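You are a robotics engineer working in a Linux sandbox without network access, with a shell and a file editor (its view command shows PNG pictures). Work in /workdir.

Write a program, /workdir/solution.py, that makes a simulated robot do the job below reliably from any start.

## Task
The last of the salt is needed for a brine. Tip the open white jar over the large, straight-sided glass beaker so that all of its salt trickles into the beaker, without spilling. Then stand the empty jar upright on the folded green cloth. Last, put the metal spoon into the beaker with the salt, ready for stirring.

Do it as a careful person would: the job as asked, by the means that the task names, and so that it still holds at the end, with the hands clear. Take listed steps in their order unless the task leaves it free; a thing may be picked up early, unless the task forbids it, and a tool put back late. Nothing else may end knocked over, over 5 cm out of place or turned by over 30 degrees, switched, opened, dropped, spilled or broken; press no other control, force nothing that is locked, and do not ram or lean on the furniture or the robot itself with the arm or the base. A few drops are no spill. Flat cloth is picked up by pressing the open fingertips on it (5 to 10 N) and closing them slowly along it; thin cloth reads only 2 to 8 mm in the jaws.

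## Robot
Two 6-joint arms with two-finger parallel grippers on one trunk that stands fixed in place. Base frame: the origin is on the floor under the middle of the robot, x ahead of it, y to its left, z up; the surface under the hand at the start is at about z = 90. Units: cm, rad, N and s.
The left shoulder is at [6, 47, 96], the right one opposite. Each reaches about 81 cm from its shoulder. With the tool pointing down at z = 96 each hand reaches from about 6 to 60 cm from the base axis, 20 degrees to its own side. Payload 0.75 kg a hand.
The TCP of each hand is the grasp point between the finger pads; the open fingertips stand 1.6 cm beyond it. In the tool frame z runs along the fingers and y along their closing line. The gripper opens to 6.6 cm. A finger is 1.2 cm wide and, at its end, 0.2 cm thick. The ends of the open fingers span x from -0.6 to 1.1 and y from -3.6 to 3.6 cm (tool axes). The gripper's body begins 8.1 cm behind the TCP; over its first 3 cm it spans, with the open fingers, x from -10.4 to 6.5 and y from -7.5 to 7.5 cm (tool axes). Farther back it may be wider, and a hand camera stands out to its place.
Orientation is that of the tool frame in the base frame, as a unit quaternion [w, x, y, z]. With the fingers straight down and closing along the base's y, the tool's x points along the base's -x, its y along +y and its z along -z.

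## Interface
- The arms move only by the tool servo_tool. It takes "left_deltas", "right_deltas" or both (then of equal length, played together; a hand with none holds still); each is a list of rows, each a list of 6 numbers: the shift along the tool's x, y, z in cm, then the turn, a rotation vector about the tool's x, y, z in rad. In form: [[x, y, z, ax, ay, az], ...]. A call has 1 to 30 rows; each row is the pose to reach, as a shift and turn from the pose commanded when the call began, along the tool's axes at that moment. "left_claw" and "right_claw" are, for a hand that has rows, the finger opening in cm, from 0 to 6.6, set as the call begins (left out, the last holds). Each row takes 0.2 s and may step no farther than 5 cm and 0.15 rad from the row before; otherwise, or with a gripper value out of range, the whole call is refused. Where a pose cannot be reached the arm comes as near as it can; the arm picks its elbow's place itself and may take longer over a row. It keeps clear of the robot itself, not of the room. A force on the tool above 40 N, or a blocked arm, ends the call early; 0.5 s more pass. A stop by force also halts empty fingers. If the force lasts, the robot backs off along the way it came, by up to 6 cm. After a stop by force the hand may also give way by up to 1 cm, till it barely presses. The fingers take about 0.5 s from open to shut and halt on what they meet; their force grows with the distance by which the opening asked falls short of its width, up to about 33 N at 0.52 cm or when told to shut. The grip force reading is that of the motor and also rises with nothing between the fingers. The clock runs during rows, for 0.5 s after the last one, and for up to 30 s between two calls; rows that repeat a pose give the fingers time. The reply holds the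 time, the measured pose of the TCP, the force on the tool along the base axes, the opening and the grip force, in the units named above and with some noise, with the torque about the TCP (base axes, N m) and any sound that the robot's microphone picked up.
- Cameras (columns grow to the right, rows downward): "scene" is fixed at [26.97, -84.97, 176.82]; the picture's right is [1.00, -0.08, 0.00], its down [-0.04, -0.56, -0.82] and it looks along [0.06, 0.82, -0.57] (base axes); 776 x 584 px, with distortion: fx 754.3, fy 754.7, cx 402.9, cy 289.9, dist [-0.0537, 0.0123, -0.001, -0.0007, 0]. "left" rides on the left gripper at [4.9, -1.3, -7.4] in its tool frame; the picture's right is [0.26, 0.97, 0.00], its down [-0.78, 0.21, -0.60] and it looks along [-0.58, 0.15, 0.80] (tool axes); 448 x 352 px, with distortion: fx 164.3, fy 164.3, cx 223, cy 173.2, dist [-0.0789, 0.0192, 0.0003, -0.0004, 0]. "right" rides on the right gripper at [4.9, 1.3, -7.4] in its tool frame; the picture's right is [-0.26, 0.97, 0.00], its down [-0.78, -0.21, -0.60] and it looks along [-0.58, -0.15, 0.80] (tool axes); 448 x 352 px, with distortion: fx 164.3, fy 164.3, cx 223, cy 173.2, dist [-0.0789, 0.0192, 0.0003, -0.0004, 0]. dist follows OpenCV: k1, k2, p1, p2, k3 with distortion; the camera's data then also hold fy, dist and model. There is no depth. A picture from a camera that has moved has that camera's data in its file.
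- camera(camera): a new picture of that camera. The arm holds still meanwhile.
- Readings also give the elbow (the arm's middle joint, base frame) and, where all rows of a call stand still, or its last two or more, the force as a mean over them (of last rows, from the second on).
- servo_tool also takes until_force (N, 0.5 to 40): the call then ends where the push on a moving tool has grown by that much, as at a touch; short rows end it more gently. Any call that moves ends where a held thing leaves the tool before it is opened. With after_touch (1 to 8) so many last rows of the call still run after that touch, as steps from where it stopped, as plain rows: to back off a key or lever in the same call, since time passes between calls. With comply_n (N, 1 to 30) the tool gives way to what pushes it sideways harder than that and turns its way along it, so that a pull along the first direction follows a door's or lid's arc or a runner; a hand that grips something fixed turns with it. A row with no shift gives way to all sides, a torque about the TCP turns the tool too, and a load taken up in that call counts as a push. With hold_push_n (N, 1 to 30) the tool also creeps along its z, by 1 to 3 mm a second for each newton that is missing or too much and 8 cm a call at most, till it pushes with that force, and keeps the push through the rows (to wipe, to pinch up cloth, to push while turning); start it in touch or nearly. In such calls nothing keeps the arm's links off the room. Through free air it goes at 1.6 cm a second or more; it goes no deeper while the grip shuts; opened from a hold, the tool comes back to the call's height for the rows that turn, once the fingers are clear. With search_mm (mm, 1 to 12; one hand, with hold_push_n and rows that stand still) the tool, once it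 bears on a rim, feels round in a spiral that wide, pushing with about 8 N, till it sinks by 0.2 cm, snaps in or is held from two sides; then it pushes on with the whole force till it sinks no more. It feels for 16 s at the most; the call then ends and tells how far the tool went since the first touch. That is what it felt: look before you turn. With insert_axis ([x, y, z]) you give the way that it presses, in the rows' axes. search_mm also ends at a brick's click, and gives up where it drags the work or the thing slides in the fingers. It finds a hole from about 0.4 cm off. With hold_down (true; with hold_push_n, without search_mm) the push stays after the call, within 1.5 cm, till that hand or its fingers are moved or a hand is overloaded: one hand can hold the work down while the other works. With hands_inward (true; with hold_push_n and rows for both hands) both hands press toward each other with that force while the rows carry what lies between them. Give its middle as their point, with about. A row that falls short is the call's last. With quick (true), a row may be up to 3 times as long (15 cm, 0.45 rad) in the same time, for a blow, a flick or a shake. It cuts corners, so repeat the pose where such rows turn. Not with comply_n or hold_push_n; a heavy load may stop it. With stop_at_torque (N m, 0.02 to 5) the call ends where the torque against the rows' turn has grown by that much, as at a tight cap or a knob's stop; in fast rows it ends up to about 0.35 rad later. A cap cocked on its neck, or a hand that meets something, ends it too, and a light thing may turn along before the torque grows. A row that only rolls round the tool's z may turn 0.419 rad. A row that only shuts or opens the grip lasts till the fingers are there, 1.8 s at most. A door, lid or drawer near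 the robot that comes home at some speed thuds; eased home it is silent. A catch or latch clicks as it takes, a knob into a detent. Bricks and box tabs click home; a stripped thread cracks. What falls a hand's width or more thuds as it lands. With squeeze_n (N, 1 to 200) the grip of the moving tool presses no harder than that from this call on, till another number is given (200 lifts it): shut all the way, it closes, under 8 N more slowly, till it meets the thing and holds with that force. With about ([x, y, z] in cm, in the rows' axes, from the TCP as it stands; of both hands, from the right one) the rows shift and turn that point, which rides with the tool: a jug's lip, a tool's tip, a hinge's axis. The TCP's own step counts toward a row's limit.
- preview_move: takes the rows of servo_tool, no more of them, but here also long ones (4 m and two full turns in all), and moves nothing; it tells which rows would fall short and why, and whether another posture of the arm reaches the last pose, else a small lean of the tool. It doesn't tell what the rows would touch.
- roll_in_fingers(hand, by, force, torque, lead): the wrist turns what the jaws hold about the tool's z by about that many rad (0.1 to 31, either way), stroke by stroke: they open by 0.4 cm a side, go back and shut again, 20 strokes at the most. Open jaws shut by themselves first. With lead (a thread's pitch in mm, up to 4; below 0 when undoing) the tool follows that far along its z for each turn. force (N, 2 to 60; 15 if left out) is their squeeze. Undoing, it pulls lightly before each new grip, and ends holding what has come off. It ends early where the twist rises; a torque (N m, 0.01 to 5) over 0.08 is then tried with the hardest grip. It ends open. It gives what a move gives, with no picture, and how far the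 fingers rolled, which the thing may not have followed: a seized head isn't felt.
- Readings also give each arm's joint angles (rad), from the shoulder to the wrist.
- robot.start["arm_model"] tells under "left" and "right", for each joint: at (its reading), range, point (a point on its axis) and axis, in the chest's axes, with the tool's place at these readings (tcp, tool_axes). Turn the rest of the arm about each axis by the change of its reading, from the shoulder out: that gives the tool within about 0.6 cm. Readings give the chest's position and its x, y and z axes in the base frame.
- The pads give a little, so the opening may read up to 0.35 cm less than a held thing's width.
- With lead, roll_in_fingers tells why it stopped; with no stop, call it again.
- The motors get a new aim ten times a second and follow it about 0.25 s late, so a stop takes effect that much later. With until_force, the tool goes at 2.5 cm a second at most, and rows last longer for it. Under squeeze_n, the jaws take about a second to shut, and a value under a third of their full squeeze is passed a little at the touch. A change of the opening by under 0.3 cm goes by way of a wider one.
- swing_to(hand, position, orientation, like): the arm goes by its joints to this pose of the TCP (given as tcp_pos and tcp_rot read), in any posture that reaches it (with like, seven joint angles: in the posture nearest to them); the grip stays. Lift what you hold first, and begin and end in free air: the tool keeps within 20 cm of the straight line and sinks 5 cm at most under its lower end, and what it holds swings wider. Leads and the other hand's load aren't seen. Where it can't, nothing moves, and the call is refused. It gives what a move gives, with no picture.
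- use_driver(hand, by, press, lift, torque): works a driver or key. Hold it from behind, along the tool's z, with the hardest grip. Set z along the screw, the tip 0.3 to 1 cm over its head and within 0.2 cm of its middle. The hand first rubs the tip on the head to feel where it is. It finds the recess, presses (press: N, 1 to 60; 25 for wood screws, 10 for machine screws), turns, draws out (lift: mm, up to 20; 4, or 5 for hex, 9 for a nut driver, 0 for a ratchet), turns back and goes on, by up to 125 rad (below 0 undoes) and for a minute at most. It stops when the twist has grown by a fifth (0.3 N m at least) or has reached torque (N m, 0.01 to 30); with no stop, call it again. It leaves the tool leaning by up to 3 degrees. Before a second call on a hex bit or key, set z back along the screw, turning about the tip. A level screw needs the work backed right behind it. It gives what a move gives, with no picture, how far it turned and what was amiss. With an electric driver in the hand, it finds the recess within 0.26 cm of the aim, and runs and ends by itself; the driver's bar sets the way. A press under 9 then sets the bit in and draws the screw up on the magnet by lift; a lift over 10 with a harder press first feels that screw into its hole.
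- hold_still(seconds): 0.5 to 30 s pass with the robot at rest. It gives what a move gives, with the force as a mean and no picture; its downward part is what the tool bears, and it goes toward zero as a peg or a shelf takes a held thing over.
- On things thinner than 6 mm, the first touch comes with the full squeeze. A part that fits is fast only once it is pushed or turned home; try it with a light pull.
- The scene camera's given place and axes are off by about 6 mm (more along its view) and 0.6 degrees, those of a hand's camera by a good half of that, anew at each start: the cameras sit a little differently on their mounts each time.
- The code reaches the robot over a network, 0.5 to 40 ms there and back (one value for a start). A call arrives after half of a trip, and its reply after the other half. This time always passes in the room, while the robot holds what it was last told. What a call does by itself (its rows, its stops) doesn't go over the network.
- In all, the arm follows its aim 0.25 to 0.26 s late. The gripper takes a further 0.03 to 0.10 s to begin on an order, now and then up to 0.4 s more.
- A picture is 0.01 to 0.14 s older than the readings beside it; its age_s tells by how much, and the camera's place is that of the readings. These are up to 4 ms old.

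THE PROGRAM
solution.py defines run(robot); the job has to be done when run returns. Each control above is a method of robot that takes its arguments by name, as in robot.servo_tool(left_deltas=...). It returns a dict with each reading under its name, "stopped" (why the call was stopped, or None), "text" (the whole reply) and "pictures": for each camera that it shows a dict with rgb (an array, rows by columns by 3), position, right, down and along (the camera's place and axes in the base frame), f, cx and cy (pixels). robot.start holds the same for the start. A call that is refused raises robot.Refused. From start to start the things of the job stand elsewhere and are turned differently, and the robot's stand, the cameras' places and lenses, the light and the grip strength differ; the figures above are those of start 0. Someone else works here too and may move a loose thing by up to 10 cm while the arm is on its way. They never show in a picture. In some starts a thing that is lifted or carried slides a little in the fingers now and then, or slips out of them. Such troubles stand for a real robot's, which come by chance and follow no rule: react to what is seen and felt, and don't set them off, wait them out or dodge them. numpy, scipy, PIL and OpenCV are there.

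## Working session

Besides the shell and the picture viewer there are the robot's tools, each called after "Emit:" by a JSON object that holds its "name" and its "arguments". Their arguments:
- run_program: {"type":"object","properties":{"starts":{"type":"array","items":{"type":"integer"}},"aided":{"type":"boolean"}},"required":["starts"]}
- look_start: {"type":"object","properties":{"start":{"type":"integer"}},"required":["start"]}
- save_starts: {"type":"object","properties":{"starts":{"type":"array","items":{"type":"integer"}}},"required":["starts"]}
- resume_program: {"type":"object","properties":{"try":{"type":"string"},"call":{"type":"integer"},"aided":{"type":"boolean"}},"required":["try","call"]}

Start 0 reads:
time_s: 0.0
left_tcp_pos: [30.03, 46.98, 115.81]
left_tcp_rot: [-0.003, 0.0, 1.0, 0.001]
left_ft_force: [0.4, -0.1, 0.0]
left_ft_torque: [-0.04, 0.01, 0.02]
left_width: 6.57
left_finger_force: 0.1
left_joint angles: [0.003, -0.337, 0.0, 1.587, -0.002, 1.901, 0.002]
left_elbow: [1.57, 46.5, 126.47]
right_tcp_pos: [28.62, -55.19, 115.8]
right_tcp_rot: [-0.003, 0.001, 1.0, 0.002]
right_ft_force: [-0.2, -1.0, -0.7]
right_ft_torque: [-0.01, -0.01, 0.0]
right_width: 6.58
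right_finger_force: 0.0
right_joint angles: [-0.349, -0.335, 0.0, 1.585, 0.0, 1.901, -0.347]
right_elbow: [2.0, -45.27, 126.35]
chest position: [0.01, 0.0, 96.0]
chest axes: [[1.0, 0.0, 0.0], [0.0, 1.0, 0.0], [0.0, 0.0, 1.0]]
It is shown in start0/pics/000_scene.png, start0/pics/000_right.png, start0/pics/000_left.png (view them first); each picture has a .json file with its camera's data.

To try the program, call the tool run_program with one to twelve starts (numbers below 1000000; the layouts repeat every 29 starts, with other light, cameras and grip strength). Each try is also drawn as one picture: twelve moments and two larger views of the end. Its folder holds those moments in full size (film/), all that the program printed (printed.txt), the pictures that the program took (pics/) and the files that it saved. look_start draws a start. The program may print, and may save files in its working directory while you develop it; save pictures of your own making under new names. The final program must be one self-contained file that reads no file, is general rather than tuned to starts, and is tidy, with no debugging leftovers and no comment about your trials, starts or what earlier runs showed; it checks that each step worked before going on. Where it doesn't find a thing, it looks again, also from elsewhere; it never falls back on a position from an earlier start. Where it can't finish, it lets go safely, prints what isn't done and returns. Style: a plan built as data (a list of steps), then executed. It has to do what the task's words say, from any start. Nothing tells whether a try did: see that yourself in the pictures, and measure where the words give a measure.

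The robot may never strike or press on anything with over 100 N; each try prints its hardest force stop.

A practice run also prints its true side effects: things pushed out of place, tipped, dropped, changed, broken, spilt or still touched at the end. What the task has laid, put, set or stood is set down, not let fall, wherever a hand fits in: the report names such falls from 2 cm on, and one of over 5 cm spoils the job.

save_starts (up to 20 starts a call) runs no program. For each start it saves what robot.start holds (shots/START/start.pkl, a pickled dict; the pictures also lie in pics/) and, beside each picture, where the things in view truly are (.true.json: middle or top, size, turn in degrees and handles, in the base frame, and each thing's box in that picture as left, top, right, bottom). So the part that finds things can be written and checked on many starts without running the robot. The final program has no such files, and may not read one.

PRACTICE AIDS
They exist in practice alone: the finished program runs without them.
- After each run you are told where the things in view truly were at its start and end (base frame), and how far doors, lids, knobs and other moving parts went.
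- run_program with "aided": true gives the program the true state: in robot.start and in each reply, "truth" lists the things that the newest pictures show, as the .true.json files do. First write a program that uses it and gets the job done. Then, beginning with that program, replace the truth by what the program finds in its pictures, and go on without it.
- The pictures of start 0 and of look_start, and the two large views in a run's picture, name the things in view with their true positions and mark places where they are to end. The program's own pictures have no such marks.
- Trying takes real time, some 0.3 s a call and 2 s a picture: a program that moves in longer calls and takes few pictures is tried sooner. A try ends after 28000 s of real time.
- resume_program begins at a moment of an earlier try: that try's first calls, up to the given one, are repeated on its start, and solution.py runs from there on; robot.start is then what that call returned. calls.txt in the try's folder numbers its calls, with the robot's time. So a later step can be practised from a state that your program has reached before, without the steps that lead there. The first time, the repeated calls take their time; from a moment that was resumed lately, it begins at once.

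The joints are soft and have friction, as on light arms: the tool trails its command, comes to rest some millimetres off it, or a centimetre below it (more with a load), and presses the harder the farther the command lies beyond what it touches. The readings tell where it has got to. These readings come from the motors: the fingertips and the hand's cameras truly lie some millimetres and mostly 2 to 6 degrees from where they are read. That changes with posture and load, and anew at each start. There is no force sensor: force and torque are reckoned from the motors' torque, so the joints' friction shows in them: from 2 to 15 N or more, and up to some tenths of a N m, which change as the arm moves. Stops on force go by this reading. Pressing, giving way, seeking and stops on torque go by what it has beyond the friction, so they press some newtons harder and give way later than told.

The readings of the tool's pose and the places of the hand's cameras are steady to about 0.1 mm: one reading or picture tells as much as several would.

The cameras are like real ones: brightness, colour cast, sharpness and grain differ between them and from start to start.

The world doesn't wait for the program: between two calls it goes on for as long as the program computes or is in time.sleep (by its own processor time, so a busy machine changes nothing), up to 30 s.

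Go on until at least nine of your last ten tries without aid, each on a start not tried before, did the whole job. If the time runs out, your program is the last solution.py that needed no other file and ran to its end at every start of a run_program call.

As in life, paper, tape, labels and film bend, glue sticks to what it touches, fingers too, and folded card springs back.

```bash
cd /workdir; ls -laR . | head -50; cat start0/pics/*.json; nproc; free -g; python3 -c "import cv2, scipy, numpy; print(cv2.__version__, scipy.__version__, numpy.__version__)"; pip list 2>/dev/null
```

```text
.:
total 16
drwxr-xr-x  4 agent agent 4096 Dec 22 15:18 .
drwxr-xr-x 22 root  root  4096 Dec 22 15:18 ..
drwxr-xr-x  2 agent agent 4096 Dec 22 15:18 pics
drwxr-xr-x  3 agent agent 4096 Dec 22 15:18 start0

./pics:
total 8
drwxr-xr-x 2 agent agent 4096 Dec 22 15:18 .
drwxr-xr-x 4 agent agent 4096 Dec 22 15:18 ..

./start0:
total 12
drwxr-xr-x 3 agent agent 4096 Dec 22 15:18 .
drwxr-xr-x 4 agent agent 4096 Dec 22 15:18 ..
drwxr-xr-x 2 agent agent 4096 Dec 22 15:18 pics

./start0/pics:
total 920
drwxr-xr-x 2 agent agent   4096 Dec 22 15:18 .
drwxr-xr-x 3 agent agent   4096 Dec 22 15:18 ..
-rw-r--r-- 1 agent agent    274 Jan  1  1970 000_left.json
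-rw-r--r-- 1 agent agent 190311 Jan  1  1970 000_left.png
-rw-r--r-- 1 agent agent    274 Jan  1  1970 000_right.json
-rw-r--r-- 1 agent agent 203935 Jan  1  1970 000_right.png
-rw-r--r-- 1 agent agent    275 Jan  1  1970 000_scene.json
-rw-r--r-- 1 agent agent 520928 Jan  1  1970 000_scene.png
{"position": [25.28, 45.63, 123.14], "right": [-0.2567, 0.9665, 0.0041], "down": [0.7796, 0.2046, 0.5919], "along": [0.5712, 0.1551, -0.806], "f": 164.3, "cx": 223.0, "cy": 173.2, "fy": 164.3, "dist": [-0.0789, 0.0192, 0.0003, -0.0004, 0], "model": "radial", "age_s": 0.024}{"position": [23.75, -53.9, 123.15], "right": [0.2572, 0.9663, 0.0015], "down": [0.7793, -0.2084, 0.591], "along": [0.5714, -0.1508, -0.8067], "f": 164.3, "cx": 223.0, "cy": 173.2, "fy": 164.3, "dist": [-0.0789, 0.0192, 0.0003, -0.0004, 0], "model": "radial", "age_s": 0.02}{"position": [26.97, -84.97, 176.82], "right": [0.9971, -0.0766, 0.0], "down": [-0.0433, -0.564, -0.8247], "along": [0.0632, 0.8222, -0.5656], "f": 754.3, "cx": 402.9, "cy": 289.9, "fy": 754.7, "dist": [-0.0537, 0.0123, -0.001, -0.0007, 0], "model": "radial", "age_s": 0.064}2
               total        used        free      shared  buff/cache   available
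Mem:               3           0           3           0           0           3
Swap:              0           0           0
4.12.0 1.16.1 2.3.5
```

View /workdir/start0/pics/000_scene.png

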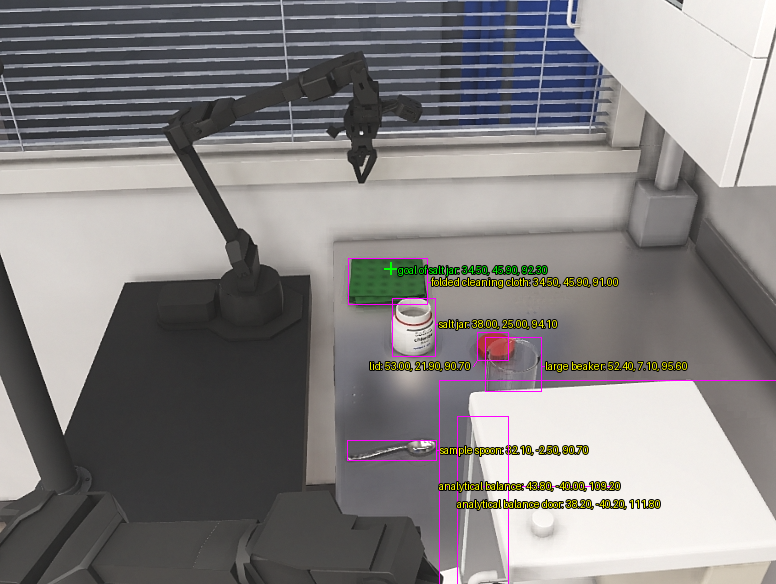

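View /workdir/start0/pics/000_right.png

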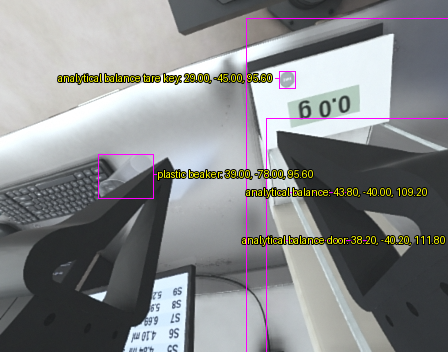

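View /workdir/start0/pics/000_left.png

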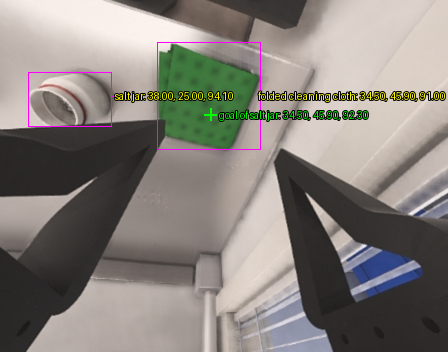

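Emit:
{"name": "save_starts", "arguments": {"starts": [0,1,2,3,4,5,6,7,8,9,10,11,12,13,14,15,16,17,18,19]}}

```text
shots/0: start.pkl, pics/000_scene.true.json, pics/000_right.true.json, pics/000_left.true.json
shots/1: start.pkl, pics/000_scene.true.json, pics/000_right.true.json, pics/000_left.true.json
shots/2: start.pkl, pics/000_scene.true.json, pics/000_right.true.json, pics/000_left.true.json
shots/3: start.pkl, pics/000_scene.true.json, pics/000_right.true.json, pics/000_left.true.json
shots/4: start.pkl, pics/000_scene.true.json, pics/000_right.true.json, pics/000_left.true.json
shots/5: start.pkl, pics/000_scene.true.json, pics/000_right.true.json, pics/000_left.true.json
shots/6: start.pkl, pics/000_scene.true.json, pics/000_right.true.json, pics/000_left.true.json
shots/7: start.pkl, pics/000_scene.true.json, pics/000_right.true.json, pics/000_left.true.json
shots/8: start.pkl, pics/000_scene.true.json, pics/000_right.true.json, pics/000_left.true.json
shots/9: start.pkl, pics/000_scene.true.json, pics/000_right.true.json, pics/000_left.true.json
shots/10: start.pkl, pics/000_scene.true.json, pics/000_right.true.json, pics/000_left.true.json
shots/11: start.pkl, pics/000_scene.true.json, pics/000_right.true.json, pics/000_left.true.json
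shots/12: start.pkl, pics/000_scene.true.json, pics/000_right.true.json, pics/000_left.true.json
shots/13: start.pkl, pics/000_scene.true.json, pics/000_right.true.json, pics/000_left.true.json
shots/14: start.pkl, pics/000_scene.true.json, pics/000_right.true.json, pics/000_left.true.json
shots/15: start.pkl, pics/000_scene.true.json, pics/000_right.true.json, pics/000_left.true.json
shots/16: start.pkl, pics/000_scene.true.json, pics/000_right.true.json, pics/000_left.true.json
shots/17: start.pkl, pics/000_scene.true.json, pics/000_right.true.json, pics/000_left.true.json
shots/18: start.pkl, pics/000_scene.true.json, pics/000_right.true.json, pics/000_left.true.json
shots/19: start.pkl, pics/000_scene.true.json, pics/000_right.true.json, pics/000_left.true.json
```

Emit:
{"name": "save_starts", "arguments": {"starts": [20,21,22,23,24,25,26,27,28,29,30,31,32,33,34,35,36,37,38,39]}}

```text
shots/20: start.pkl, pics/000_scene.true.json, pics/000_right.true.json, pics/000_left.true.json
shots/21: start.pkl, pics/000_scene.true.json, pics/000_right.true.json, pics/000_left.true.json
shots/22: start.pkl, pics/000_scene.true.json, pics/000_right.true.json, pics/000_left.true.json
shots/23: start.pkl, pics/000_scene.true.json, pics/000_right.true.json, pics/000_left.true.json
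shots/24: start.pkl, pics/000_scene.true.json, pics/000_right.true.json, pics/000_left.true.json
shots/25: start.pkl, pics/000_scene.true.json, pics/000_right.true.json, pics/000_left.true.json
shots/26: start.pkl, pics/000_scene.true.json, pics/000_right.true.json, pics/000_left.true.json
shots/27: start.pkl, pics/000_scene.true.json, pics/000_right.true.json, pics/000_left.true.json
shots/28: start.pkl, pics/000_scene.true.json, pics/000_right.true.json, pics/000_left.true.json
shots/29: start.pkl, pics/000_scene.true.json, pics/000_right.true.json, pics/000_left.true.json
shots/30: start.pkl, pics/000_scene.true.json, pics/000_right.true.json, pics/000_left.true.json
shots/31: start.pkl, pics/000_scene.true.json, pics/000_right.true.json, pics/000_left.true.json
shots/32: start.pkl, pics/000_scene.true.json, pics/000_right.true.json, pics/000_left.true.json
shots/33: start.pkl, pics/000_scene.true.json, pics/000_right.true.json, pics/000_left.true.json
shots/34: start.pkl, pics/000_scene.true.json, pics/000_right.true.json, pics/000_left.true.json
shots/35: start.pkl, pics/000_scene.true.json, pics/000_right.true.json, pics/000_left.true.json
shots/36: start.pkl, pics/000_scene.true.json, pics/000_right.true.json, pics/000_left.true.json
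shots/37: start.pkl, pics/000_scene.true.json, pics/000_right.true.json, pics/000_left.true.json
shots/38: start.pkl, pics/000_scene.true.json, pics/000_right.true.json, pics/000_left.true.json
shots/39: start.pkl, pics/000_scene.true.json, pics/000_right.true.json, pics/000_left.true.json
```

```bash
cd /workdir; ls shots/0/pics; for f in shots/0/pics/*.true.json; do echo $f; cat $f; echo; done; python3 -c "
import pickle
d=pickle.load(open('shots/0/start.pkl','rb'))
for k,v in d.items():
    if k=='pictures':
        for c,p in v.items(): print(c,{a:(b if a!='rgb' else b.shape) for a,b in p.items()})
    else: print(k,v)
"
```

```text
000_left.json
000_left.png
000_left.true.json
000_right.json
000_right.png
000_right.true.json
000_scene.json
000_scene.png
000_scene.true.json
shots/0/pics/000_left.true.json
{"time_s": 0.0, "things": [{"name": "salt jar", "centre": [38.0, 25.0, 94.1], "size": [8.0, 8.0, 8.3], "yaw": 26.0, "tilt": 0, "foot_top_z": [90.0, 98.3], "box": [28, 72, 111, 126]}, {"name": "large beaker", "centre": [52.4, 7.1, 95.6], "size": [8.7, 8.7, 11.1], "yaw": 95.0, "tilt": 0, "foot_top_z": [90.0, 101.1]}, {"name": "folded cleaning cloth", "centre": [34.5, 45.9, 91.0], "size": [16.1, 16.8, 2.0], "yaw": -2.0, "tilt": 0, "foot_top_z": [89.9, 92.1], "box": [157, 42, 260, 149]}, {"name": "sample spoon", "centre": [32.1, -2.5, 90.7], "size": [14.0, 2.9, 1.4], "yaw": 4.0, "tilt": 0, "foot_top_z": [90.0, 91.4], "handles": [[30.2, -2.6, 90.7]]}, {"name": "analytical balance door", "centre": [38.2, -40.2, 111.8], "handles": [[36.1, -47.5, 118.5]], "moves": "turns", "axis": [0.0, 0.0, -1.0], "pivot": [38.1, -30.4, 0.0], "now": 0.0, "shut_open": [0.0, 100.0]}, {"name": "analytical balance tare key", "centre": [29.0, -45.0, 95.6], "handles": [[28.9, -45.0, 95.8]], "moves":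 "slides", "axis": [0.3, 0.0, -0.96], "now": -0.0, "shut_open": [0.0, 0.2]}, {"name": "analytical balance", "centre": [43.8, -40.0, 109.2], "size": [36.5, 20.4, 38.5], "yaw": 0.0, "tilt": 0, "foot_top_z": [90.0, 128.5]}, {"name": "plastic beaker", "centre": [39.0, -78.0, 95.6], "size": [7.9, 7.9, 11.1], "yaw": 100.0, "tilt": 0, "foot_top_z": [90.0, 101.1]}, {"name": "lid", "centre": [53.0, 21.9, 90.7], "size": [6.8, 6.8, 1.5], "yaw": 0.0, "tilt": 0, "foot_top_z": [90.0, 91.5]}]}
shots/0/pics/000_right.true.json
{"time_s": 0.0, "things": [{"name": "salt jar", "centre": [38.0, 25.0, 94.1], "size": [8.0, 8.0, 8.3], "yaw": 26.0, "tilt": 0, "foot_top_z": [90.0, 98.3]}, {"name": "large beaker", "centre": [52.4, 7.1, 95.6], "size": [8.7, 8.7, 11.1], "yaw": 95.0, "tilt": 0, "foot_top_z": [90.0, 101.1]}, {"name": "folded cleaning cloth", "centre": [34.5, 45.9, 91.0], "size": [16.1, 16.8, 2.0], "yaw": -2.0, "tilt": 0, "foot_top_z": [89.9, 92.1]}, {"name": "sample spoon", "centre": [32.1, -2.5, 90.7], "size": [14.0, 2.9, 1.4], "yaw": 4.0, "tilt": 0, "foot_top_z": [90.0, 91.4], "handles": [[30.2, -2.6, 90.7]]}, {"name": "analytical balance door", "centre": [38.2, -40.2, 111.8], "handles": [[36.1, -47.5, 118.5]], "moves": "turns", "axis": [0.0, 0.0, -1.0], "pivot": [38.1, -30.4, 0.0], "now": 0.0, "shut_open": [0.0, 100.0], "box": [266, 118, 467, 365]}, {"name": "analytical balance tare key", "centre": [29.0, -45.0, 95.6], "handles": [[28.9, -45.0, 95.8]], "moves": "slides", "axis": [0.3, 0.0, -0.96], "now": -0.0, "shut_open": [0.0, 0.2], "box": [279, 71, 295, 88]}, {"name": "analytical balance", "centre": [43.8, -40.0, 109.2], "size": [36.5, 20.4, 38.5], "yaw": 0.0, "tilt": 0, "foot_top_z": [90.0, 128.5], "box": [246, 18, 459, 363]}, {"name": "plastic beaker", "centre": [39.0, -78.0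, 95.6], "size": [7.9, 7.9, 11.1], "yaw": 100.0, "tilt": 0, "foot_top_z": [90.0, 101.1], "box": [98, 154, 153, 198]}, {"name": "lid", "centre": [53.0, 21.9, 90.7], "size": [6.8, 6.8, 1.5], "yaw": 0.0, "tilt": 0, "foot_top_z": [90.0, 91.5]}]}
shots/0/pics/000_scene.true.json
{"time_s": 0.0, "things": [{"name": "salt jar", "centre": [38.0, 25.0, 94.1], "size": [8.0, 8.0, 8.3], "yaw": 26.0, "tilt": 0, "foot_top_z": [90.0, 98.3], "box": [392, 298, 435, 356]}, {"name": "large beaker", "centre": [52.4, 7.1, 95.6], "size": [8.7, 8.7, 11.1], "yaw": 95.0, "tilt": 0, "foot_top_z": [90.0, 101.1], "box": [485, 337, 541, 391]}, {"name": "folded cleaning cloth", "centre": [34.5, 45.9, 91.0], "size": [16.1, 16.8, 2.0], "yaw": -2.0, "tilt": 0, "foot_top_z": [89.9, 92.1], "box": [348, 258, 427, 304]}, {"name": "sample spoon", "centre": [32.1, -2.5, 90.7], "size": [14.0, 2.9, 1.4], "yaw": 4.0, "tilt": 0, "foot_top_z": [90.0, 91.4], "handles": [[30.2, -2.6, 90.7]], "box": [347, 440, 436, 460]}, {"name": "analytical balance door", "centre": [38.2, -40.2, 111.8], "handles": [[36.1, -47.5, 118.5]], "moves": "turns", "axis": [0.0, 0.0, -1.0], "pivot": [38.1, -30.4, 0.0], "now": 0.0, "shut_open": [0.0, 100.0], "box": [457, 416, 508, 597]}, {"name": "analytical balance tare key", "centre": [29.0, -45.0, 95.6], "handles": [[28.9, -45.0, 95.8]], "moves": "slides", "axis": [0.3, 0.0, -0.96], "now": -0.0, "shut_open": [0.0, 0.2]}, {"name": "analytical balance", "centre": [43.8, -40.0, 109.2], "size": [36.5, 20.4, 38.5], "yaw": 0.0, "tilt": 0, "foot_top_z": [90.0, 128.5], "box": [439, 380, 790, 597]}, {"name": "plastic beaker", "centre": [39.0, -78.0, 95.6], "size": [7.9, 7.9, 11.1], "yaw": 100.0, "tilt": 0, "foot_top_z": [90.0, 101.1]}, {"name": "lid", "centre": [53.0, 21.9, 90.7], "size": [6.8, 6.8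, 1.5], "yaw": 0.0, "tilt": 0, "foot_top_z": [90.0, 91.5], "box": [477, 332, 508, 360]}]}
stopped None
text time_s: 0.0
left_tcp_pos: [30.03, 46.98, 115.81]
left_tcp_rot: [-0.003, 0.0, 1.0, 0.001]
left_ft_force: [0.4, -0.1, 0.0]
left_ft_torque: [-0.04, 0.01, 0.02]
left_width: 6.57
left_finger_force: 0.1
left_joint angles: [0.003, -0.337, 0.0, 1.587, -0.002, 1.901, 0.002]
left_elbow: [1.57, 46.5, 126.47]
right_tcp_pos: [28.62, -55.19, 115.8]
right_tcp_rot: [-0.003, 0.001, 1.0, 0.002]
right_ft_force: [-0.2, -1.0, -0.7]
right_ft_torque: [-0.01, -0.01, 0.0]
right_width: 6.58
right_finger_force: 0.0
right_joint angles: [-0.349, -0.335, 0.0, 1.585, 0.0, 1.901, -0.347]
right_elbow: [2.0, -45.27, 126.35]
chest position: [0.01, 0.0, 96.0]
chest axes: [[1.0, 0.0, 0.0], [0.0, 1.0, 0.0], [0.0, 0.0, 1.0]]
time_s 0.0
left_tcp_pos [30.03, 46.98, 115.81]
left_tcp_rot [-0.003, 0.0, 1.0, 0.001]
left_ft_force [0.4, -0.1, 0.0]
left_ft_torque [-0.04, 0.01, 0.02]
left_width 6.57
left_finger_force 0.1
left_joint angles [0.003, -0.337, 0.0, 1.587, -0.002, 1.901, 0.002]
left_elbow [1.57, 46.5, 126.47]
right_tcp_pos [28.62, -55.19, 115.8]
right_tcp_rot [-0.003, 0.001, 1.0, 0.002]
right_ft_force [-0.2, -1.0, -0.7]
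right_ft_torque [-0.01, -0.01, 0.0]
right_width 6.58
right_finger_force 0.0
right_joint angles [-0.349, -0.335, 0.0, 1.585, 0.0, 1.901, -0.347]
right_elbow [2.0, -45.27, 126.35]
chest position [0.01, 0.0, 96.0]
chest axes [[1.0, 0.0, 0.0], [0.0, 1.0, 0.0], [0.0, 0.0, 1.0]]
scene {'position': array([ 26.97, -84.97, 176.82]), 'right': array([ 0.9971, -0.0766,  0.    ]), 'down': array([-0.0433, -0.564 , -0.8247]), 'along': array([ 0.0632,  0.8222, -0.5656]), 'f': 754.3, 'cx': 402.9, 'cy': 289.9, 'fy': 754.7, 'dist': array([-0.0537,  0.0123, -0.001 , -0.0007,  0.    ]), 'model': 'radial', 'age_s': 0.064, 'rgb': (584, 776, 3)}
right {'position': array([ 23.75, -53.9 , 123.15]), 'right': array([0.2572, 0.9663, 0.0015]), 'down': array([ 0.7793, -0.2084,  0.591 ]), 'along': array([ 0.5714, -0.1508, -0.8067]), 'f': 164.3, 'cx': 223.0, 'cy': 173.2, 'fy': 164.3, 'dist': array([-0.0789,  0.0192,  0.0003, -0.0004,  0.    ]), 'model': 'radial', 'age_s': 0.02, 'rgb': (352, 448, 3)}
left {'position': array([ 25.28,  45.63, 123.14]), 'right': array([-0.2567,  0.9665,  0.0041]), 'down': array([0.7796, 0.2046, 0.5919]), 'along': array([ 0.5712,  0.1551, -0.806 ]), 'f': 164.3, 'cx': 223.0, 'cy': 173.2, 'fy': 164.3, 'dist': array([-0.0789,  0.0192,  0.0003, -0.0004,  0.    ]), 'model': 'radial', 'age_s': 0.024, 'rgb': (352, 448, 3)}
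arm_model {'left': {'at': [0.00279, -0.33667, 0.0, 1.58563, -0.00227, 1.90049, 0.00157], 'range': [[-3.05433, 3.05433], [-1.81514, 1.22173], [0.0, 0.0], [0.03491, 3.10669], [-3.05433, 3.05433], [-1.8326, 2.19911], [-3.05433, 3.05433]], 'point': [[6.0, 47.0, -4.8], [6.0, 47.0, 0.0], [6.0, 47.0, 0.0], [1.71, 47.01, 30.28], [20.69, 46.96, 36.61], [30.17, 46.93, 39.77], [30.09, 46.96, 29.3]], 'axis': [[0.0, 0.0, -1.0], [0.0028, 1.0, 0.0], [0.0, 0.0, 0.0], [0.0028, 1.0, 0.0], [-0.9487, 0.0026, -0.3162], [0.0021, 1.0, 0.0021], [0.008, -0.0021, 1.0]], 'slides': [False, False, False, False, False, False, False], 'tcp': [30.02, 46.98, 19.8], 'tool_axes': [[-1.0, -0.0003, 0.0072], [-0.0003, 1.0, 0.0021], [-0.0072, 0.0021, -1.0]]}, 'right': {'at': [-0.34819, -0.33545, 0.0, 1.58458, 0.0007, 1.90066, -0.34732], 'range': [[-3.05433, 3.05433], [-1.81514, 1.22173], [0.0, 0.0], [0.03491, 3.10669], [-3.05433, 3.05433], [-1.8326, 2.19911], [-3.05433, 3.05433]], 'point': [[6.0, -47.0, -4.81], [6.0, -47.0, 0.0], [6.0, -47.0, 0.0], [2.0, -45.55, 30.29], [19.84, -52.02, 36.61], [28.75, -55.26, 39.77], [28.68, -55.22, 29.3]], 'axis': [[0.0, 0.0, 1.0], [0.3412, 0.94, 0.0], [0.0, 0.0, 0.0], [0.3412, 0.94, 0.0], [0.8918, -0.3237, 0.3162], [0.341, 0.9401, 0.0007], [-0.0074, 0.0034, -1.0]], 'slides': [False, False, False, False, False, False, False], 'tcp': [28.61, -55.19, 19.8], 'tool_axes': [[-1.0, 0.0015, 0.0066], [0.0015, 1.0, 0.0034], [-0.0066, 0.0034, -1.0]]}}
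```

```bash
cd /workdir; cat > tab.py <<'E'
import json,pickle,numpy as np
for s in range(40):
    t=json.load(open(f'shots/{s}/pics/000_scene.true.json'))['things']
    d=pickle.load(open(f'shots/{s}/start.pkl','rb'))
    T={x['name']:x for x in t}
    o=f'{s:2d} '
    for n,k in [('salt jar','J'),('large beaker','B'),('folded cleaning cloth','C'),('sample spoon','S'),('lid','L'),('analytical balance','Bal'),('plastic beaker','P')]:
        if n in T:
            x=T[n]; o+=f"{k}{x['centre']} "+(f"{x['size']} " if k in 'JBCS' else '')+(f"y{x['yaw']} " if k in('C','S','Bal') else '')
    print(o)
    print('     ',d['left_tcp_pos'],d['right_tcp_pos'],d['pictures']['scene']['position'],d['pictures']['scene']['along'],d['pictures']['scene']['f'],d['pictures']['left']['f'],[n for n in T if n not in ('salt jar','large beaker','folded cleaning cloth','sample spoon','lid','analytical balance','plastic beaker','analytical balance door','analytical balance tare key')])
E
python3 tab.py
python3 -c "
from PIL import Image
for k in range(3):
    W=Image.new('RGB',(4*466,3*350))
    for i in range(12):
        s=k*12+i
        im=Image.open(f'shots/{s}/pics/000_scene.png').resize((466,350))
        W.paste(im,((i%4)*466,(i//4)*350))
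    W.save(f'pics/sheet{k}.png')
"
```

```text
 0 J[38.0, 25.0, 94.1] [8.0, 8.0, 8.3] B[52.4, 7.1, 95.6] [8.7, 8.7, 11.1] C[34.5, 45.9, 91.0] [16.1, 16.8, 2.0] y-2.0 S[32.1, -2.5, 90.7] [14.0, 2.9, 1.4] y4.0 L[53.0, 21.9, 90.7] Bal[43.8, -40.0, 109.2] y0.0 P[39.0, -78.0, 95.6] 
      [30.03, 46.98, 115.81] [28.62, -55.19, 115.8] [ 26.97 -84.97 176.82] [ 0.0632  0.8222 -0.5656] 754.3 164.3 []
 1 J[36.0, 23.4, 94.1] [8.0, 8.0, 8.3] B[56.6, 4.4, 95.6] [8.7, 8.7, 11.1] C[53.1, 43.3, 91.0] [16.1, 16.8, 2.0] y22.0 S[46.6, -11.9, 90.7] [14.0, 2.9, 1.4] y119.0 L[58.0, 23.0, 90.7] Bal[48.8, -40.0, 109.2] y0.0 P[44.0, -78.0, 95.6] 
      [30.03, 46.99, 115.83] [30.05, -46.99, 115.85] [ 26.71 -79.13 228.91] [ 0.0615  0.5974 -0.7996] 754.3 164.3 ['analytical balance weighing pan']
 2 J[44.4, 19.4, 94.1] [8.0, 8.0, 8.3] B[55.7, -4.9, 95.6] [8.7, 8.7, 11.1] C[48.4, 38.3, 91.0] [16.1, 16.8, 2.0] y-160.0 S[36.8, -11.9, 90.7] [14.0, 2.9, 1.4] y132.0 Bal[48.8, -35.0, 109.2] y0.0 P[44.0, -73.0, 95.6] 
      [30.03, 47.03, 115.86] [30.04, -46.95, 115.88] [  1.48 -74.94 221.48] [ 0.2422  0.5256 -0.8155] 754.3 164.3 ['analytical balance weighing pan']
 3 J[47.5, 11.7, 94.1] [8.0, 8.0, 8.3] B[63.1, -9.1, 95.6] [8.7, 8.7, 11.1] C[54.9, 34.5, 91.0] [16.1, 16.8, 2.0] y145.0 S[46.1, -7.7, 90.7] [14.0, 2.9, 1.4] y-127.0 Bal[53.8, -40.0, 109.2] y0.0 P[49.0, -78.0, 95.6] 
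      [30.02, 46.97, 115.85] [30.06, -46.97, 115.81] [ -34.58 -132.39  197.95] [ 0.4384  0.7562 -0.4858] 754.3 164.3 ['analytical balance weighing pan']
 4 J[41.3, 18.2, 94.1] [8.0, 8.0, 8.3] B[35.7, 3.7, 95.6] [8.7, 8.7, 11.1] C[49.9, 46.7, 91.0] [16.1, 16.8, 2.0] y33.0 S[37.8, -6.7, 90.7] [14.0, 2.9, 1.4] y15.0 Bal[48.8, -35.0, 109.2] y0.0 P[44.0, -73.0, 95.6] 
      [30.04, 47.01, 115.78] [30.07, -47.02, 115.84] [ 33.07 -74.08 186.57] [-0.031   0.7435 -0.6681] 754.3 164.3 ['analytical balance weighing pan']
 5 J[44.5, 8.3, 94.1] [8.0, 8.0, 8.3] B[59.4, -11.7, 95.6] [8.7, 8.7, 11.1] C[70.0, 32.7, 91.0] [16.1, 16.8, 2.0] y-86.0 S[40.1, -9.5, 90.7] [14.0, 2.9, 1.4] y53.0 Bal[48.8, -40.0, 109.2] y0.0 P[44.0, -78.0, 95.6] 
      [30.05, 46.98, 115.77] [30.03, -46.97, 115.84] [  5.29 -64.74 180.1 ] [ 0.3424  0.6006 -0.7225] 599.0 164.3 ['analytical balance weighing pan']
 6 J[32.6, -4.0, 94.1] [8.0, 8.0, 8.3] B[50.4, -10.4, 95.6] [8.7, 8.7, 11.1] C[39.4, 30.0, 91.0] [16.1, 16.8, 2.0] y-24.0 S[37.3, -17.9, 90.7] [14.0, 2.9, 1.4] y106.0 Bal[43.8, -40.0, 109.2] y0.0 P[39.0, -78.0, 95.6] 
      [30.01, 47.02, 115.77] [28.61, -55.23, 115.8] [ -6.14 -69.93 178.97] [ 0.3767  0.6011 -0.7049] 647.3 164.3 ['analytical balance weighing pan', 'standards drawer']
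 7 J[41.5, 1.0, 94.1] [8.0, 8.0, 8.3] B[49.4, -12.9, 95.6] [8.7, 8.7, 11.1] C[43.3, 31.5, 91.0] [16.1, 16.8, 2.0] y-169.0 S[34.7, -16.8, 90.7] [14.0, 2.9, 1.4] y137.0 Bal[43.8, -40.0, 109.2] y0.0 P[39.0, -78.0, 95.6] 
      [30.04, 47.06, 115.8] [28.63, -55.2, 115.85] [ -3.28 -61.85 186.96] [ 0.3493  0.5104 -0.7858] 609.3 164.3 ['analytical balance weighing pan', 'standards drawer']
 8 J[34.4, 23.1, 94.1] [8.0, 8.0, 8.3] B[49.7, 0.4, 95.6] [8.7, 8.7, 11.1] C[51.9, 37.5, 91.0] [16.1, 16.8, 2.0] y-172.0 S[39.7, -3.5, 90.7] [14.0, 2.9, 1.4] y-94.0 Bal[43.8, -35.0, 109.2] y0.0 P[39.0, -73.0, 95.6] 
      [30.04, 47.01, 115.79] [28.58, -55.23, 115.86] [-46.79  37.08 169.07] [ 0.7921 -0.3413 -0.506 ] 638.9 164.3 ['analytical balance weighing pan', 'standards drawer']
 9 J[30.6, 38.6, 94.1] [8.0, 8.0, 8.3] B[50.6, 5.7, 95.6] [8.7, 8.7, 11.1] C[49.1, 41.6, 91.0] [16.1, 16.8, 2.0] y-14.0 S[31.9, 8.7, 90.7] [14.0, 2.9, 1.4] y-59.0 L[47.9, 25.0, 90.7] Bal[43.8, -25.0, 109.2] y0.0 P[39.0, -63.0, 95.6] 
      [30.01, 46.98, 115.79] [30.02, -46.99, 115.86] [-36.77  37.38 184.88] [ 0.6759 -0.3139 -0.6668] 718.4 164.3 ['analytical balance weighing pan', 'standards drawer']
10 J[39.2, 9.7, 94.1] [8.0, 8.0, 8.3] B[56.6, 1.0, 95.6] [8.7, 8.7, 11.1] C[52.8, 38.8, 91.0] [16.1, 16.8, 2.0] y-66.0 S[36.6, -5.1, 90.7] [14.0, 2.9, 1.4] y-110.0 Bal[43.8, -35.0, 109.2] y0.0 P[39.0, -73.0, 95.6] 
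      [30.05, 46.99, 115.75] [28.59, -55.2, 115.85] [  7.6  -86.59 173.32] [ 0.238   0.7507 -0.6163] 632.0 164.3 ['analytical balance weighing pan', 'standards drawer']
11 J[36.4, -7.3, 94.1] [8.0, 8.0, 8.3] B[54.9, -15.4, 95.6] [8.7, 8.7, 11.1] C[46.4, 22.1, 91.0] [16.1, 16.8, 2.0] y-122.0 S[40.0, -26.4, 90.7] [14.0, 2.9, 1.4] y0.0 Bal[48.8, -40.0, 109.2] y0.0 P[44.0, -78.0, 95.6] 
      [30.07, 46.97, 115.81] [30.04, -47.03, 115.81] [-25.78 -68.62 202.84] [ 0.4761  0.5056 -0.7195] 754.3 164.3 ['analytical balance weighing pan']
12 J[41.4, 7.1, 94.1] [8.0, 8.0, 8.3] B[61.2, -6.2, 95.6] [8.7, 8.7, 11.1] C[59.0, 32.3, 91.0] [16.1, 16.8, 2.0] y97.0 S[51.5, -5.5, 90.7] [14.0, 2.9, 1.4] y85.0 Bal[43.8, -40.0, 109.2] y0.0 P[39.0, -78.0, 95.6] 
      [30.02, 47.01, 115.8] [28.58, -55.18, 115.82] [ -3.19 -62.75 186.11] [ 0.4032  0.5109 -0.7592] 588.7 164.3 ['analytical balance weighing pan', 'standards drawer']
13 J[33.7, 5.2, 94.1] [8.0, 8.0, 8.3] B[33.8, -6.5, 95.6] [8.7, 8.7, 11.1] C[42.5, 29.9, 91.0] [16.1, 16.8, 2.0] y-92.0 S[47.4, -14.4, 90.7] [14.0, 2.9, 1.4] y115.0 Bal[43.8, -40.0, 109.2] y0.0 P[39.0, -78.0, 95.6] 
      [29.99, 47.05, 115.84] [28.63, -55.25, 115.81] [-15.52 -81.35 214.35] [ 0.3445  0.5344 -0.7718] 754.3 164.3 ['analytical balance weighing pan', 'standards drawer']
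14 J[32.7, 17.7, 94.1] [8.0, 8.0, 8.3] B[59.1, -3.6, 95.6] [8.7, 8.7, 11.1] C[43.9, 41.6, 91.0] [16.1, 16.8, 2.0] y158.0 S[32.8, -1.7, 90.7] [14.0, 2.9, 1.4] y-165.0 Bal[43.8, -35.0, 109.2] y0.0 P[39.0, -73.0, 95.6] 
      [30.06, 47.02, 115.75] [28.62, -55.16, 115.84] [ 38.21 -75.31 191.08] [-0.0133  0.7381 -0.6745] 754.3 164.3 []
15 J[31.5, 9.9, 94.1] [8.0, 8.0, 8.3] B[55.7, 5.8, 95.6] [8.7, 8.7, 11.1] C[52.2, 43.0, 91.0] [16.1, 16.8, 2.0] y100.0 S[38.7, -11.9, 90.7] [14.0, 2.9, 1.4] y-68.0 L[53.0, 17.1, 90.7] Bal[43.8, -40.0, 109.2] y0.0 P[39.0, -78.0, 95.6] 
      [30.05, 47.03, 115.81] [28.59, -55.26, 115.81] [ -17.97 -150.47  209.73] [ 0.2586  0.8169 -0.5155] 754.3 164.3 ['analytical balance weighing pan', 'standards drawer']
16 J[38.6, 19.3, 94.1] [8.0, 8.0, 8.3] B[59.1, -6.4, 95.6] [8.7, 8.7, 11.1] C[44.4, 38.3, 91.0] [16.1, 16.8, 2.0] y-3.0 S[43.3, -2.4, 90.7] [14.0, 2.9, 1.4] y147.0 Bal[48.8, -40.0, 109.2] y0.0 P[44.0, -78.0, 95.6] 
      [30.03, 46.96, 115.77] [30.03, -46.99, 115.82] [ 72.72 -63.17 184.25] [-0.2948  0.6629 -0.6882] 754.3 164.3 ['analytical balance weighing pan']
17 J[46.9, 18.7, 94.1] [8.0, 8.0, 8.3] B[52.1, 3.4, 95.6] [8.7, 8.7, 11.1] C[41.7, 49.1, 91.0] [16.1, 16.8, 2.0] y152.0 S[42.6, -11.2, 90.7] [14.0, 2.9, 1.4] y90.0 Bal[53.8, -35.0, 109.2] y0.0 P[49.0, -73.0, 95.6] 
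      [30.05, 47.07, 115.86] [30.06, -47.0, 115.85] [ 47.98 -53.18 200.84] [-0.0764  0.5742 -0.8151] 712.7 164.3 ['analytical balance weighing pan']
18 J[30.6, 9.7, 94.1] [8.0, 8.0, 8.3] B[46.6, 5.8, 95.6] [8.7, 8.7, 11.1] C[33.2, 33.4, 91.0] [16.1, 16.8, 2.0] y95.0 S[43.6, -14.1, 90.7] [14.0, 2.9, 1.4] y33.0 L[53.0, 20.3, 90.7] Bal[43.8, -40.0, 109.2] y0.0 P[39.0, -78.0, 95.6] 
      [30.02, 47.06, 115.78] [28.59, -55.23, 115.82] [-13.62 -70.33 175.79] [ 0.4599  0.6229 -0.6329] 645.8 164.3 ['analytical balance weighing pan', 'standards drawer']
19 J[46.3, 10.3, 94.1] [8.0, 8.0, 8.3] B[39.4, -1.9, 95.6] [8.7, 8.7, 11.1] C[56.7, 36.5, 91.0] [16.1, 16.8, 2.0] y117.0 S[45.0, -15.1, 90.7] [14.0, 2.9, 1.4] y147.0 Bal[53.8, -40.0, 109.2] y0.0 P[49.0, -78.0, 95.6] 
      [30.09, 46.94, 115.8] [30.07, -46.96, 115.82] [ 46.71 -81.94 178.42] [-0.096   0.7695 -0.6313] 754.3 164.3 ['analytical balance weighing pan']
20 J[46.4, 1.0, 94.1] [8.0, 8.0, 8.3] B[54.9, -12.2, 95.6] [8.7, 8.7, 11.1] C[49.1, 18.6, 91.0] [16.1, 16.8, 2.0] y-97.0 S[35.2, -11.2, 90.7] [14.0, 2.9, 1.4] y89.0 Bal[48.8, -40.0, 109.2] y0.0 P[44.0, -78.0, 95.6] 
      [30.05, 47.01, 115.82] [30.04, -46.99, 115.87] [ 98.52 -42.54 174.95] [-0.5681  0.4885 -0.6622] 754.3 164.3 ['analytical balance weighing pan']
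21 J[38.0, 19.3, 94.1] [8.0, 8.0, 8.3] B[55.0, 14.4, 95.6] [8.7, 8.7, 11.1] C[55.4, 43.3, 91.0] [16.1, 16.8, 2.0] y0.0 S[45.1, -3.5, 90.7] [14.0, 2.9, 1.4] y172.0 L[58.0, 26.9, 90.7] Bal[48.8, -40.0, 109.2] y0.0 P[44.0, -78.0, 95.6] 
      [30.04, 46.98, 115.83] [30.07, -46.99, 115.83] [-38.29  43.84 173.45] [ 0.8087 -0.225  -0.5435] 754.3 164.3 ['analytical balance weighing pan']
22 J[36.3, 8.1, 94.1] [8.0, 8.0, 8.3] B[49.3, -6.7, 95.6] [8.7, 8.7, 11.1] C[54.8, 42.9, 91.0] [16.1, 16.8, 2.0] y-62.0 S[37.6, -9.6, 90.7] [14.0, 2.9, 1.4] y-56.0 Bal[48.8, -40.0, 109.2] y0.0 P[44.0, -78.0, 95.6] 
      [30.07, 46.94, 115.81] [30.04, -46.98, 115.87] [-19.05 -87.42 207.02] [ 0.3939  0.6179 -0.6805] 754.3 164.3 ['analytical balance weighing pan']
23 J[41.3, 7.1, 94.1] [8.0, 8.0, 8.3] B[50.9, -10.8, 95.6] [8.7, 8.7, 11.1] C[39.5, 37.7, 91.0] [16.1, 16.8, 2.0] y-14.0 S[34.9, -11.5, 90.7] [14.0, 2.9, 1.4] y97.0 Bal[43.8, -35.0, 109.2] y0.0 P[39.0, -73.0, 95.6] 
      [30.0, 46.97, 115.83] [28.61, -55.17, 115.81] [-30.42 -96.71 192.66] [ 0.4569  0.6625 -0.5936] 754.3 164.3 ['analytical balance weighing pan', 'standards drawer']
24 J[38.0, 21.1, 94.1] [8.0, 8.0, 8.3] B[54.6, 1.8, 95.6] [8.7, 8.7, 11.1] C[46.7, 41.9, 91.0] [16.1, 16.8, 2.0] y114.0 S[35.3, -9.9, 90.7] [14.0, 2.9, 1.4] y83.0 Bal[48.8, -40.0, 109.2] y0.0 P[44.0, -78.0, 95.6] 
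      [30.07, 46.99, 115.82] [30.08, -47.03, 115.87] [ 41.86 -85.01 222.2 ] [-0.0378  0.6386 -0.7686] 754.3 164.3 ['analytical balance weighing pan']
25 J[41.5, 4.1, 94.1] [8.0, 8.0, 8.3] B[50.1, -10.4, 95.6] [8.7, 8.7, 11.1] C[43.7, 23.8, 91.0] [16.1, 16.8, 2.0] y-96.0 S[35.0, -18.2, 90.7] [14.0, 2.9, 1.4] y0.0 Bal[43.8, -35.0, 109.2] y0.0 P[39.0, -73.0, 95.6] 
      [30.07, 47.02, 115.8] [28.57, -55.25, 115.84] [ -5.41 -64.31 177.3 ] [ 0.4254  0.5547 -0.7151] 622.5 164.3 ['analytical balance weighing pan', 'standards drawer']
26 J[36.6, 25.9, 94.1] [8.0, 8.0, 8.3] B[48.9, 1.0, 95.6] [8.7, 8.7, 11.1] C[30.9, 44.8, 91.0] [16.1, 16.8, 2.0] y87.0 S[35.8, 5.3, 90.7] [14.0, 2.9, 1.4] y-101.0 L[53.0, 18.1, 90.7] Bal[43.8, -25.0, 109.2] y0.0 P[39.0, -63.0, 95.6] 
      [30.0, 47.06, 115.77] [30.04, -47.0, 115.84] [-25.36  63.44 174.22] [ 0.6036 -0.5109 -0.6121] 672.2 164.3 ['analytical balance weighing pan', 'standards drawer']
27 J[34.9, 4.0, 94.1] [8.0, 8.0, 8.3] B[46.2, -6.4, 95.6] [8.7, 8.7, 11.1] C[32.9, 33.3, 91.0] [16.1, 16.8, 2.0] y-75.0 S[34.9, -13.0, 90.7] [14.0, 2.9, 1.4] y76.0 Bal[43.8, -40.0, 109.2] y0.0 P[39.0, -78.0, 95.6] 
      [30.03, 46.98, 115.75] [28.6, -55.24, 115.85] [-12.22 -70.76 175.99] [ 0.4283  0.6239 -0.6537] 679.3 164.3 ['analytical balance weighing pan', 'standards drawer']
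28 J[35.9, 5.1, 94.1] [8.0, 8.0, 8.3] B[46.1, -7.8, 95.6] [8.7, 8.7, 11.1] C[45.0, 25.4, 91.0] [16.1, 16.8, 2.0] y-127.0 S[30.6, -9.2, 90.7] [14.0, 2.9, 1.4] y62.0 Bal[43.8, -35.0, 109.2] y0.0 P[39.0, -73.0, 95.6] 
      [30.03, 47.0, 115.85] [28.62, -55.2, 115.82] [ 38.63  56.73 190.65] [-0.0741 -0.5409 -0.8378] 524.6 164.3 ['analytical balance weighing pan']
29 J[38.0, 25.0, 94.1] [8.0, 8.0, 8.3] B[52.4, 7.1, 95.6] [8.7, 8.7, 11.1] C[34.5, 45.9, 91.0] [16.1, 16.8, 2.0] y-2.0 S[32.1, -2.5, 90.7] [14.0, 2.9, 1.4] y4.0 L[53.0, 21.9, 90.7] Bal[43.8, -40.0, 109.2] y0.0 P[39.0, -78.0, 95.6] 
      [30.02, 46.96, 115.79] [28.62, -55.18, 115.8] [ 32.25 -60.66 201.41] [ 0.0242  0.6424 -0.766 ] 754.3 164.3 []
30 J[36.0, 23.4, 94.1] [8.0, 8.0, 8.3] B[56.6, 4.4, 95.6] [8.7, 8.7, 11.1] C[53.1, 43.3, 91.0] [16.1, 16.8, 2.0] y22.0 S[46.6, -11.9, 90.7] [14.0, 2.9, 1.4] y119.0 L[58.0, 23.0, 90.7] Bal[48.8, -40.0, 109.2] y0.0 P[44.0, -78.0, 95.6] 
      [30.03, 47.02, 115.82] [30.06, -47.0, 115.87] [ 74.4  -61.01 190.88] [-0.3531  0.5551 -0.7531] 754.3 164.3 ['analytical balance weighing pan']
31 J[44.4, 19.4, 94.1] [8.0, 8.0, 8.3] B[55.7, -4.9, 95.6] [8.7, 8.7, 11.1] C[48.4, 38.3, 91.0] [16.1, 16.8, 2.0] y-160.0 S[36.8, -11.9, 90.7] [14.0, 2.9, 1.4] y132.0 Bal[48.8, -35.0, 109.2] y0.0 P[44.0, -73.0, 95.6] 
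      [30.03, 47.02, 115.85] [30.06, -46.96, 115.86] [ 16.47 -91.3  212.46] [ 0.1628  0.6826 -0.7124] 754.3 164.3 ['analytical balance weighing pan']
32 J[47.5, 11.7, 94.1] [8.0, 8.0, 8.3] B[63.1, -9.1, 95.6] [8.7, 8.7, 11.1] C[54.9, 34.5, 91.0] [16.1, 16.8, 2.0] y145.0 S[46.1, -7.7, 90.7] [14.0, 2.9, 1.4] y-127.0 Bal[53.8, -40.0, 109.2] y0.0 P[49.0, -78.0, 95.6] 
      [30.02, 46.99, 115.85] [30.08, -46.99, 115.81] [  7.52 -73.35 172.48] [ 0.3405  0.6808 -0.6485] 649.0 164.3 ['analytical balance weighing pan']
33 J[41.3, 18.2, 94.1] [8.0, 8.0, 8.3] B[35.7, 3.7, 95.6] [8.7, 8.7, 11.1] C[49.9, 46.7, 91.0] [16.1, 16.8, 2.0] y33.0 S[37.8, -6.7, 90.7] [14.0, 2.9, 1.4] y15.0 Bal[48.8, -35.0, 109.2] y0.0 P[44.0, -73.0, 95.6] 
      [30.05, 47.01, 115.81] [30.09, -47.0, 115.84] [ 76.91 -46.97 199.41] [-0.3473  0.5177 -0.7819] 754.3 164.3 ['analytical balance weighing pan']
34 J[44.5, 8.3, 94.1] [8.0, 8.0, 8.3] B[59.4, -11.7, 95.6] [8.7, 8.7, 11.1] C[70.0, 32.7, 91.0] [16.1, 16.8, 2.0] y-86.0 S[40.1, -9.5, 90.7] [14.0, 2.9, 1.4] y53.0 Bal[48.8, -40.0, 109.2] y0.0 P[44.0, -78.0, 95.6] 
      [30.03, 46.98, 115.78] [30.02, -46.95, 115.84] [ 28.75 -59.33 195.46] [ 0.1396  0.604  -0.7847] 754.3 164.3 ['analytical balance weighing pan']
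35 J[32.6, -4.0, 94.1] [8.0, 8.0, 8.3] B[50.4, -10.4, 95.6] [8.7, 8.7, 11.1] C[39.4, 30.0, 91.0] [16.1, 16.8, 2.0] y-24.0 S[37.3, -17.9, 90.7] [14.0, 2.9, 1.4] y106.0 Bal[43.8, -40.0, 109.2] y0.0 P[39.0, -78.0, 95.6] 
      [30.05, 47.0, 115.79] [28.6, -55.25, 115.78] [ 16.44 -72.75 185.24] [ 0.1443  0.6804 -0.7185] 754.3 164.3 ['analytical balance weighing pan', 'standards drawer']
36 J[41.5, 1.0, 94.1] [8.0, 8.0, 8.3] B[49.4, -12.9, 95.6] [8.7, 8.7, 11.1] C[43.3, 31.5, 91.0] [16.1, 16.8, 2.0] y-169.0 S[34.7, -16.8, 90.7] [14.0, 2.9, 1.4] y137.0 Bal[43.8, -40.0, 109.2] y0.0 P[39.0, -78.0, 95.6] 
      [30.04, 47.04, 115.8] [28.63, -55.19, 115.87] [-11.72 -49.31 190.72] [ 0.4178  0.4914 -0.7642] 754.3 164.3 ['analytical balance weighing pan', 'standards drawer']
37 J[34.4, 23.1, 94.1] [8.0, 8.0, 8.3] B[49.7, 0.4, 95.6] [8.7, 8.7, 11.1] C[51.9, 37.5, 91.0] [16.1, 16.8, 2.0] y-172.0 S[39.7, -3.5, 90.7] [14.0, 2.9, 1.4] y-94.0 Bal[43.8, -35.0, 109.2] y0.0 P[39.0, -73.0, 95.6] 
      [30.06, 47.02, 115.78] [28.6, -55.23, 115.87] [ 20.97 -89.7  176.21] [ 0.0928  0.8329 -0.5456] 754.3 164.3 ['analytical balance weighing pan', 'standards drawer']
38 J[30.6, 38.6, 94.1] [8.0, 8.0, 8.3] B[50.6, 5.7, 95.6] [8.7, 8.7, 11.1] C[49.1, 41.6, 91.0] [16.1, 16.8, 2.0] y-14.0 S[31.9, 8.7, 90.7] [14.0, 2.9, 1.4] y-59.0 L[47.9, 25.0, 90.7] Bal[43.8, -25.0, 109.2] y0.0 P[39.0, -63.0, 95.6] 
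      [30.04, 46.99, 115.79] [30.03, -47.0, 115.86] [-43.95  40.54 174.84] [ 0.7899 -0.2344 -0.5667] 754.3 164.3 ['analytical balance weighing pan', 'standards drawer']
39 J[39.2, 9.7, 94.1] [8.0, 8.0, 8.3] B[56.6, 1.0, 95.6] [8.7, 8.7, 11.1] C[52.8, 38.8, 91.0] [16.1, 16.8, 2.0] y-66.0 S[36.6, -5.1, 90.7] [14.0, 2.9, 1.4] y-110.0 Bal[43.8, -35.0, 109.2] y0.0 P[39.0, -73.0, 95.6] 
      [30.04, 46.97, 115.74] [28.58, -55.2, 115.87] [ 1.0000e-01 -7.4170e+01  1.8424e+02] [ 0.3194  0.6193 -0.7173] 601.2 164.3 ['analytical balance weighing pan', 'standards drawer']
```

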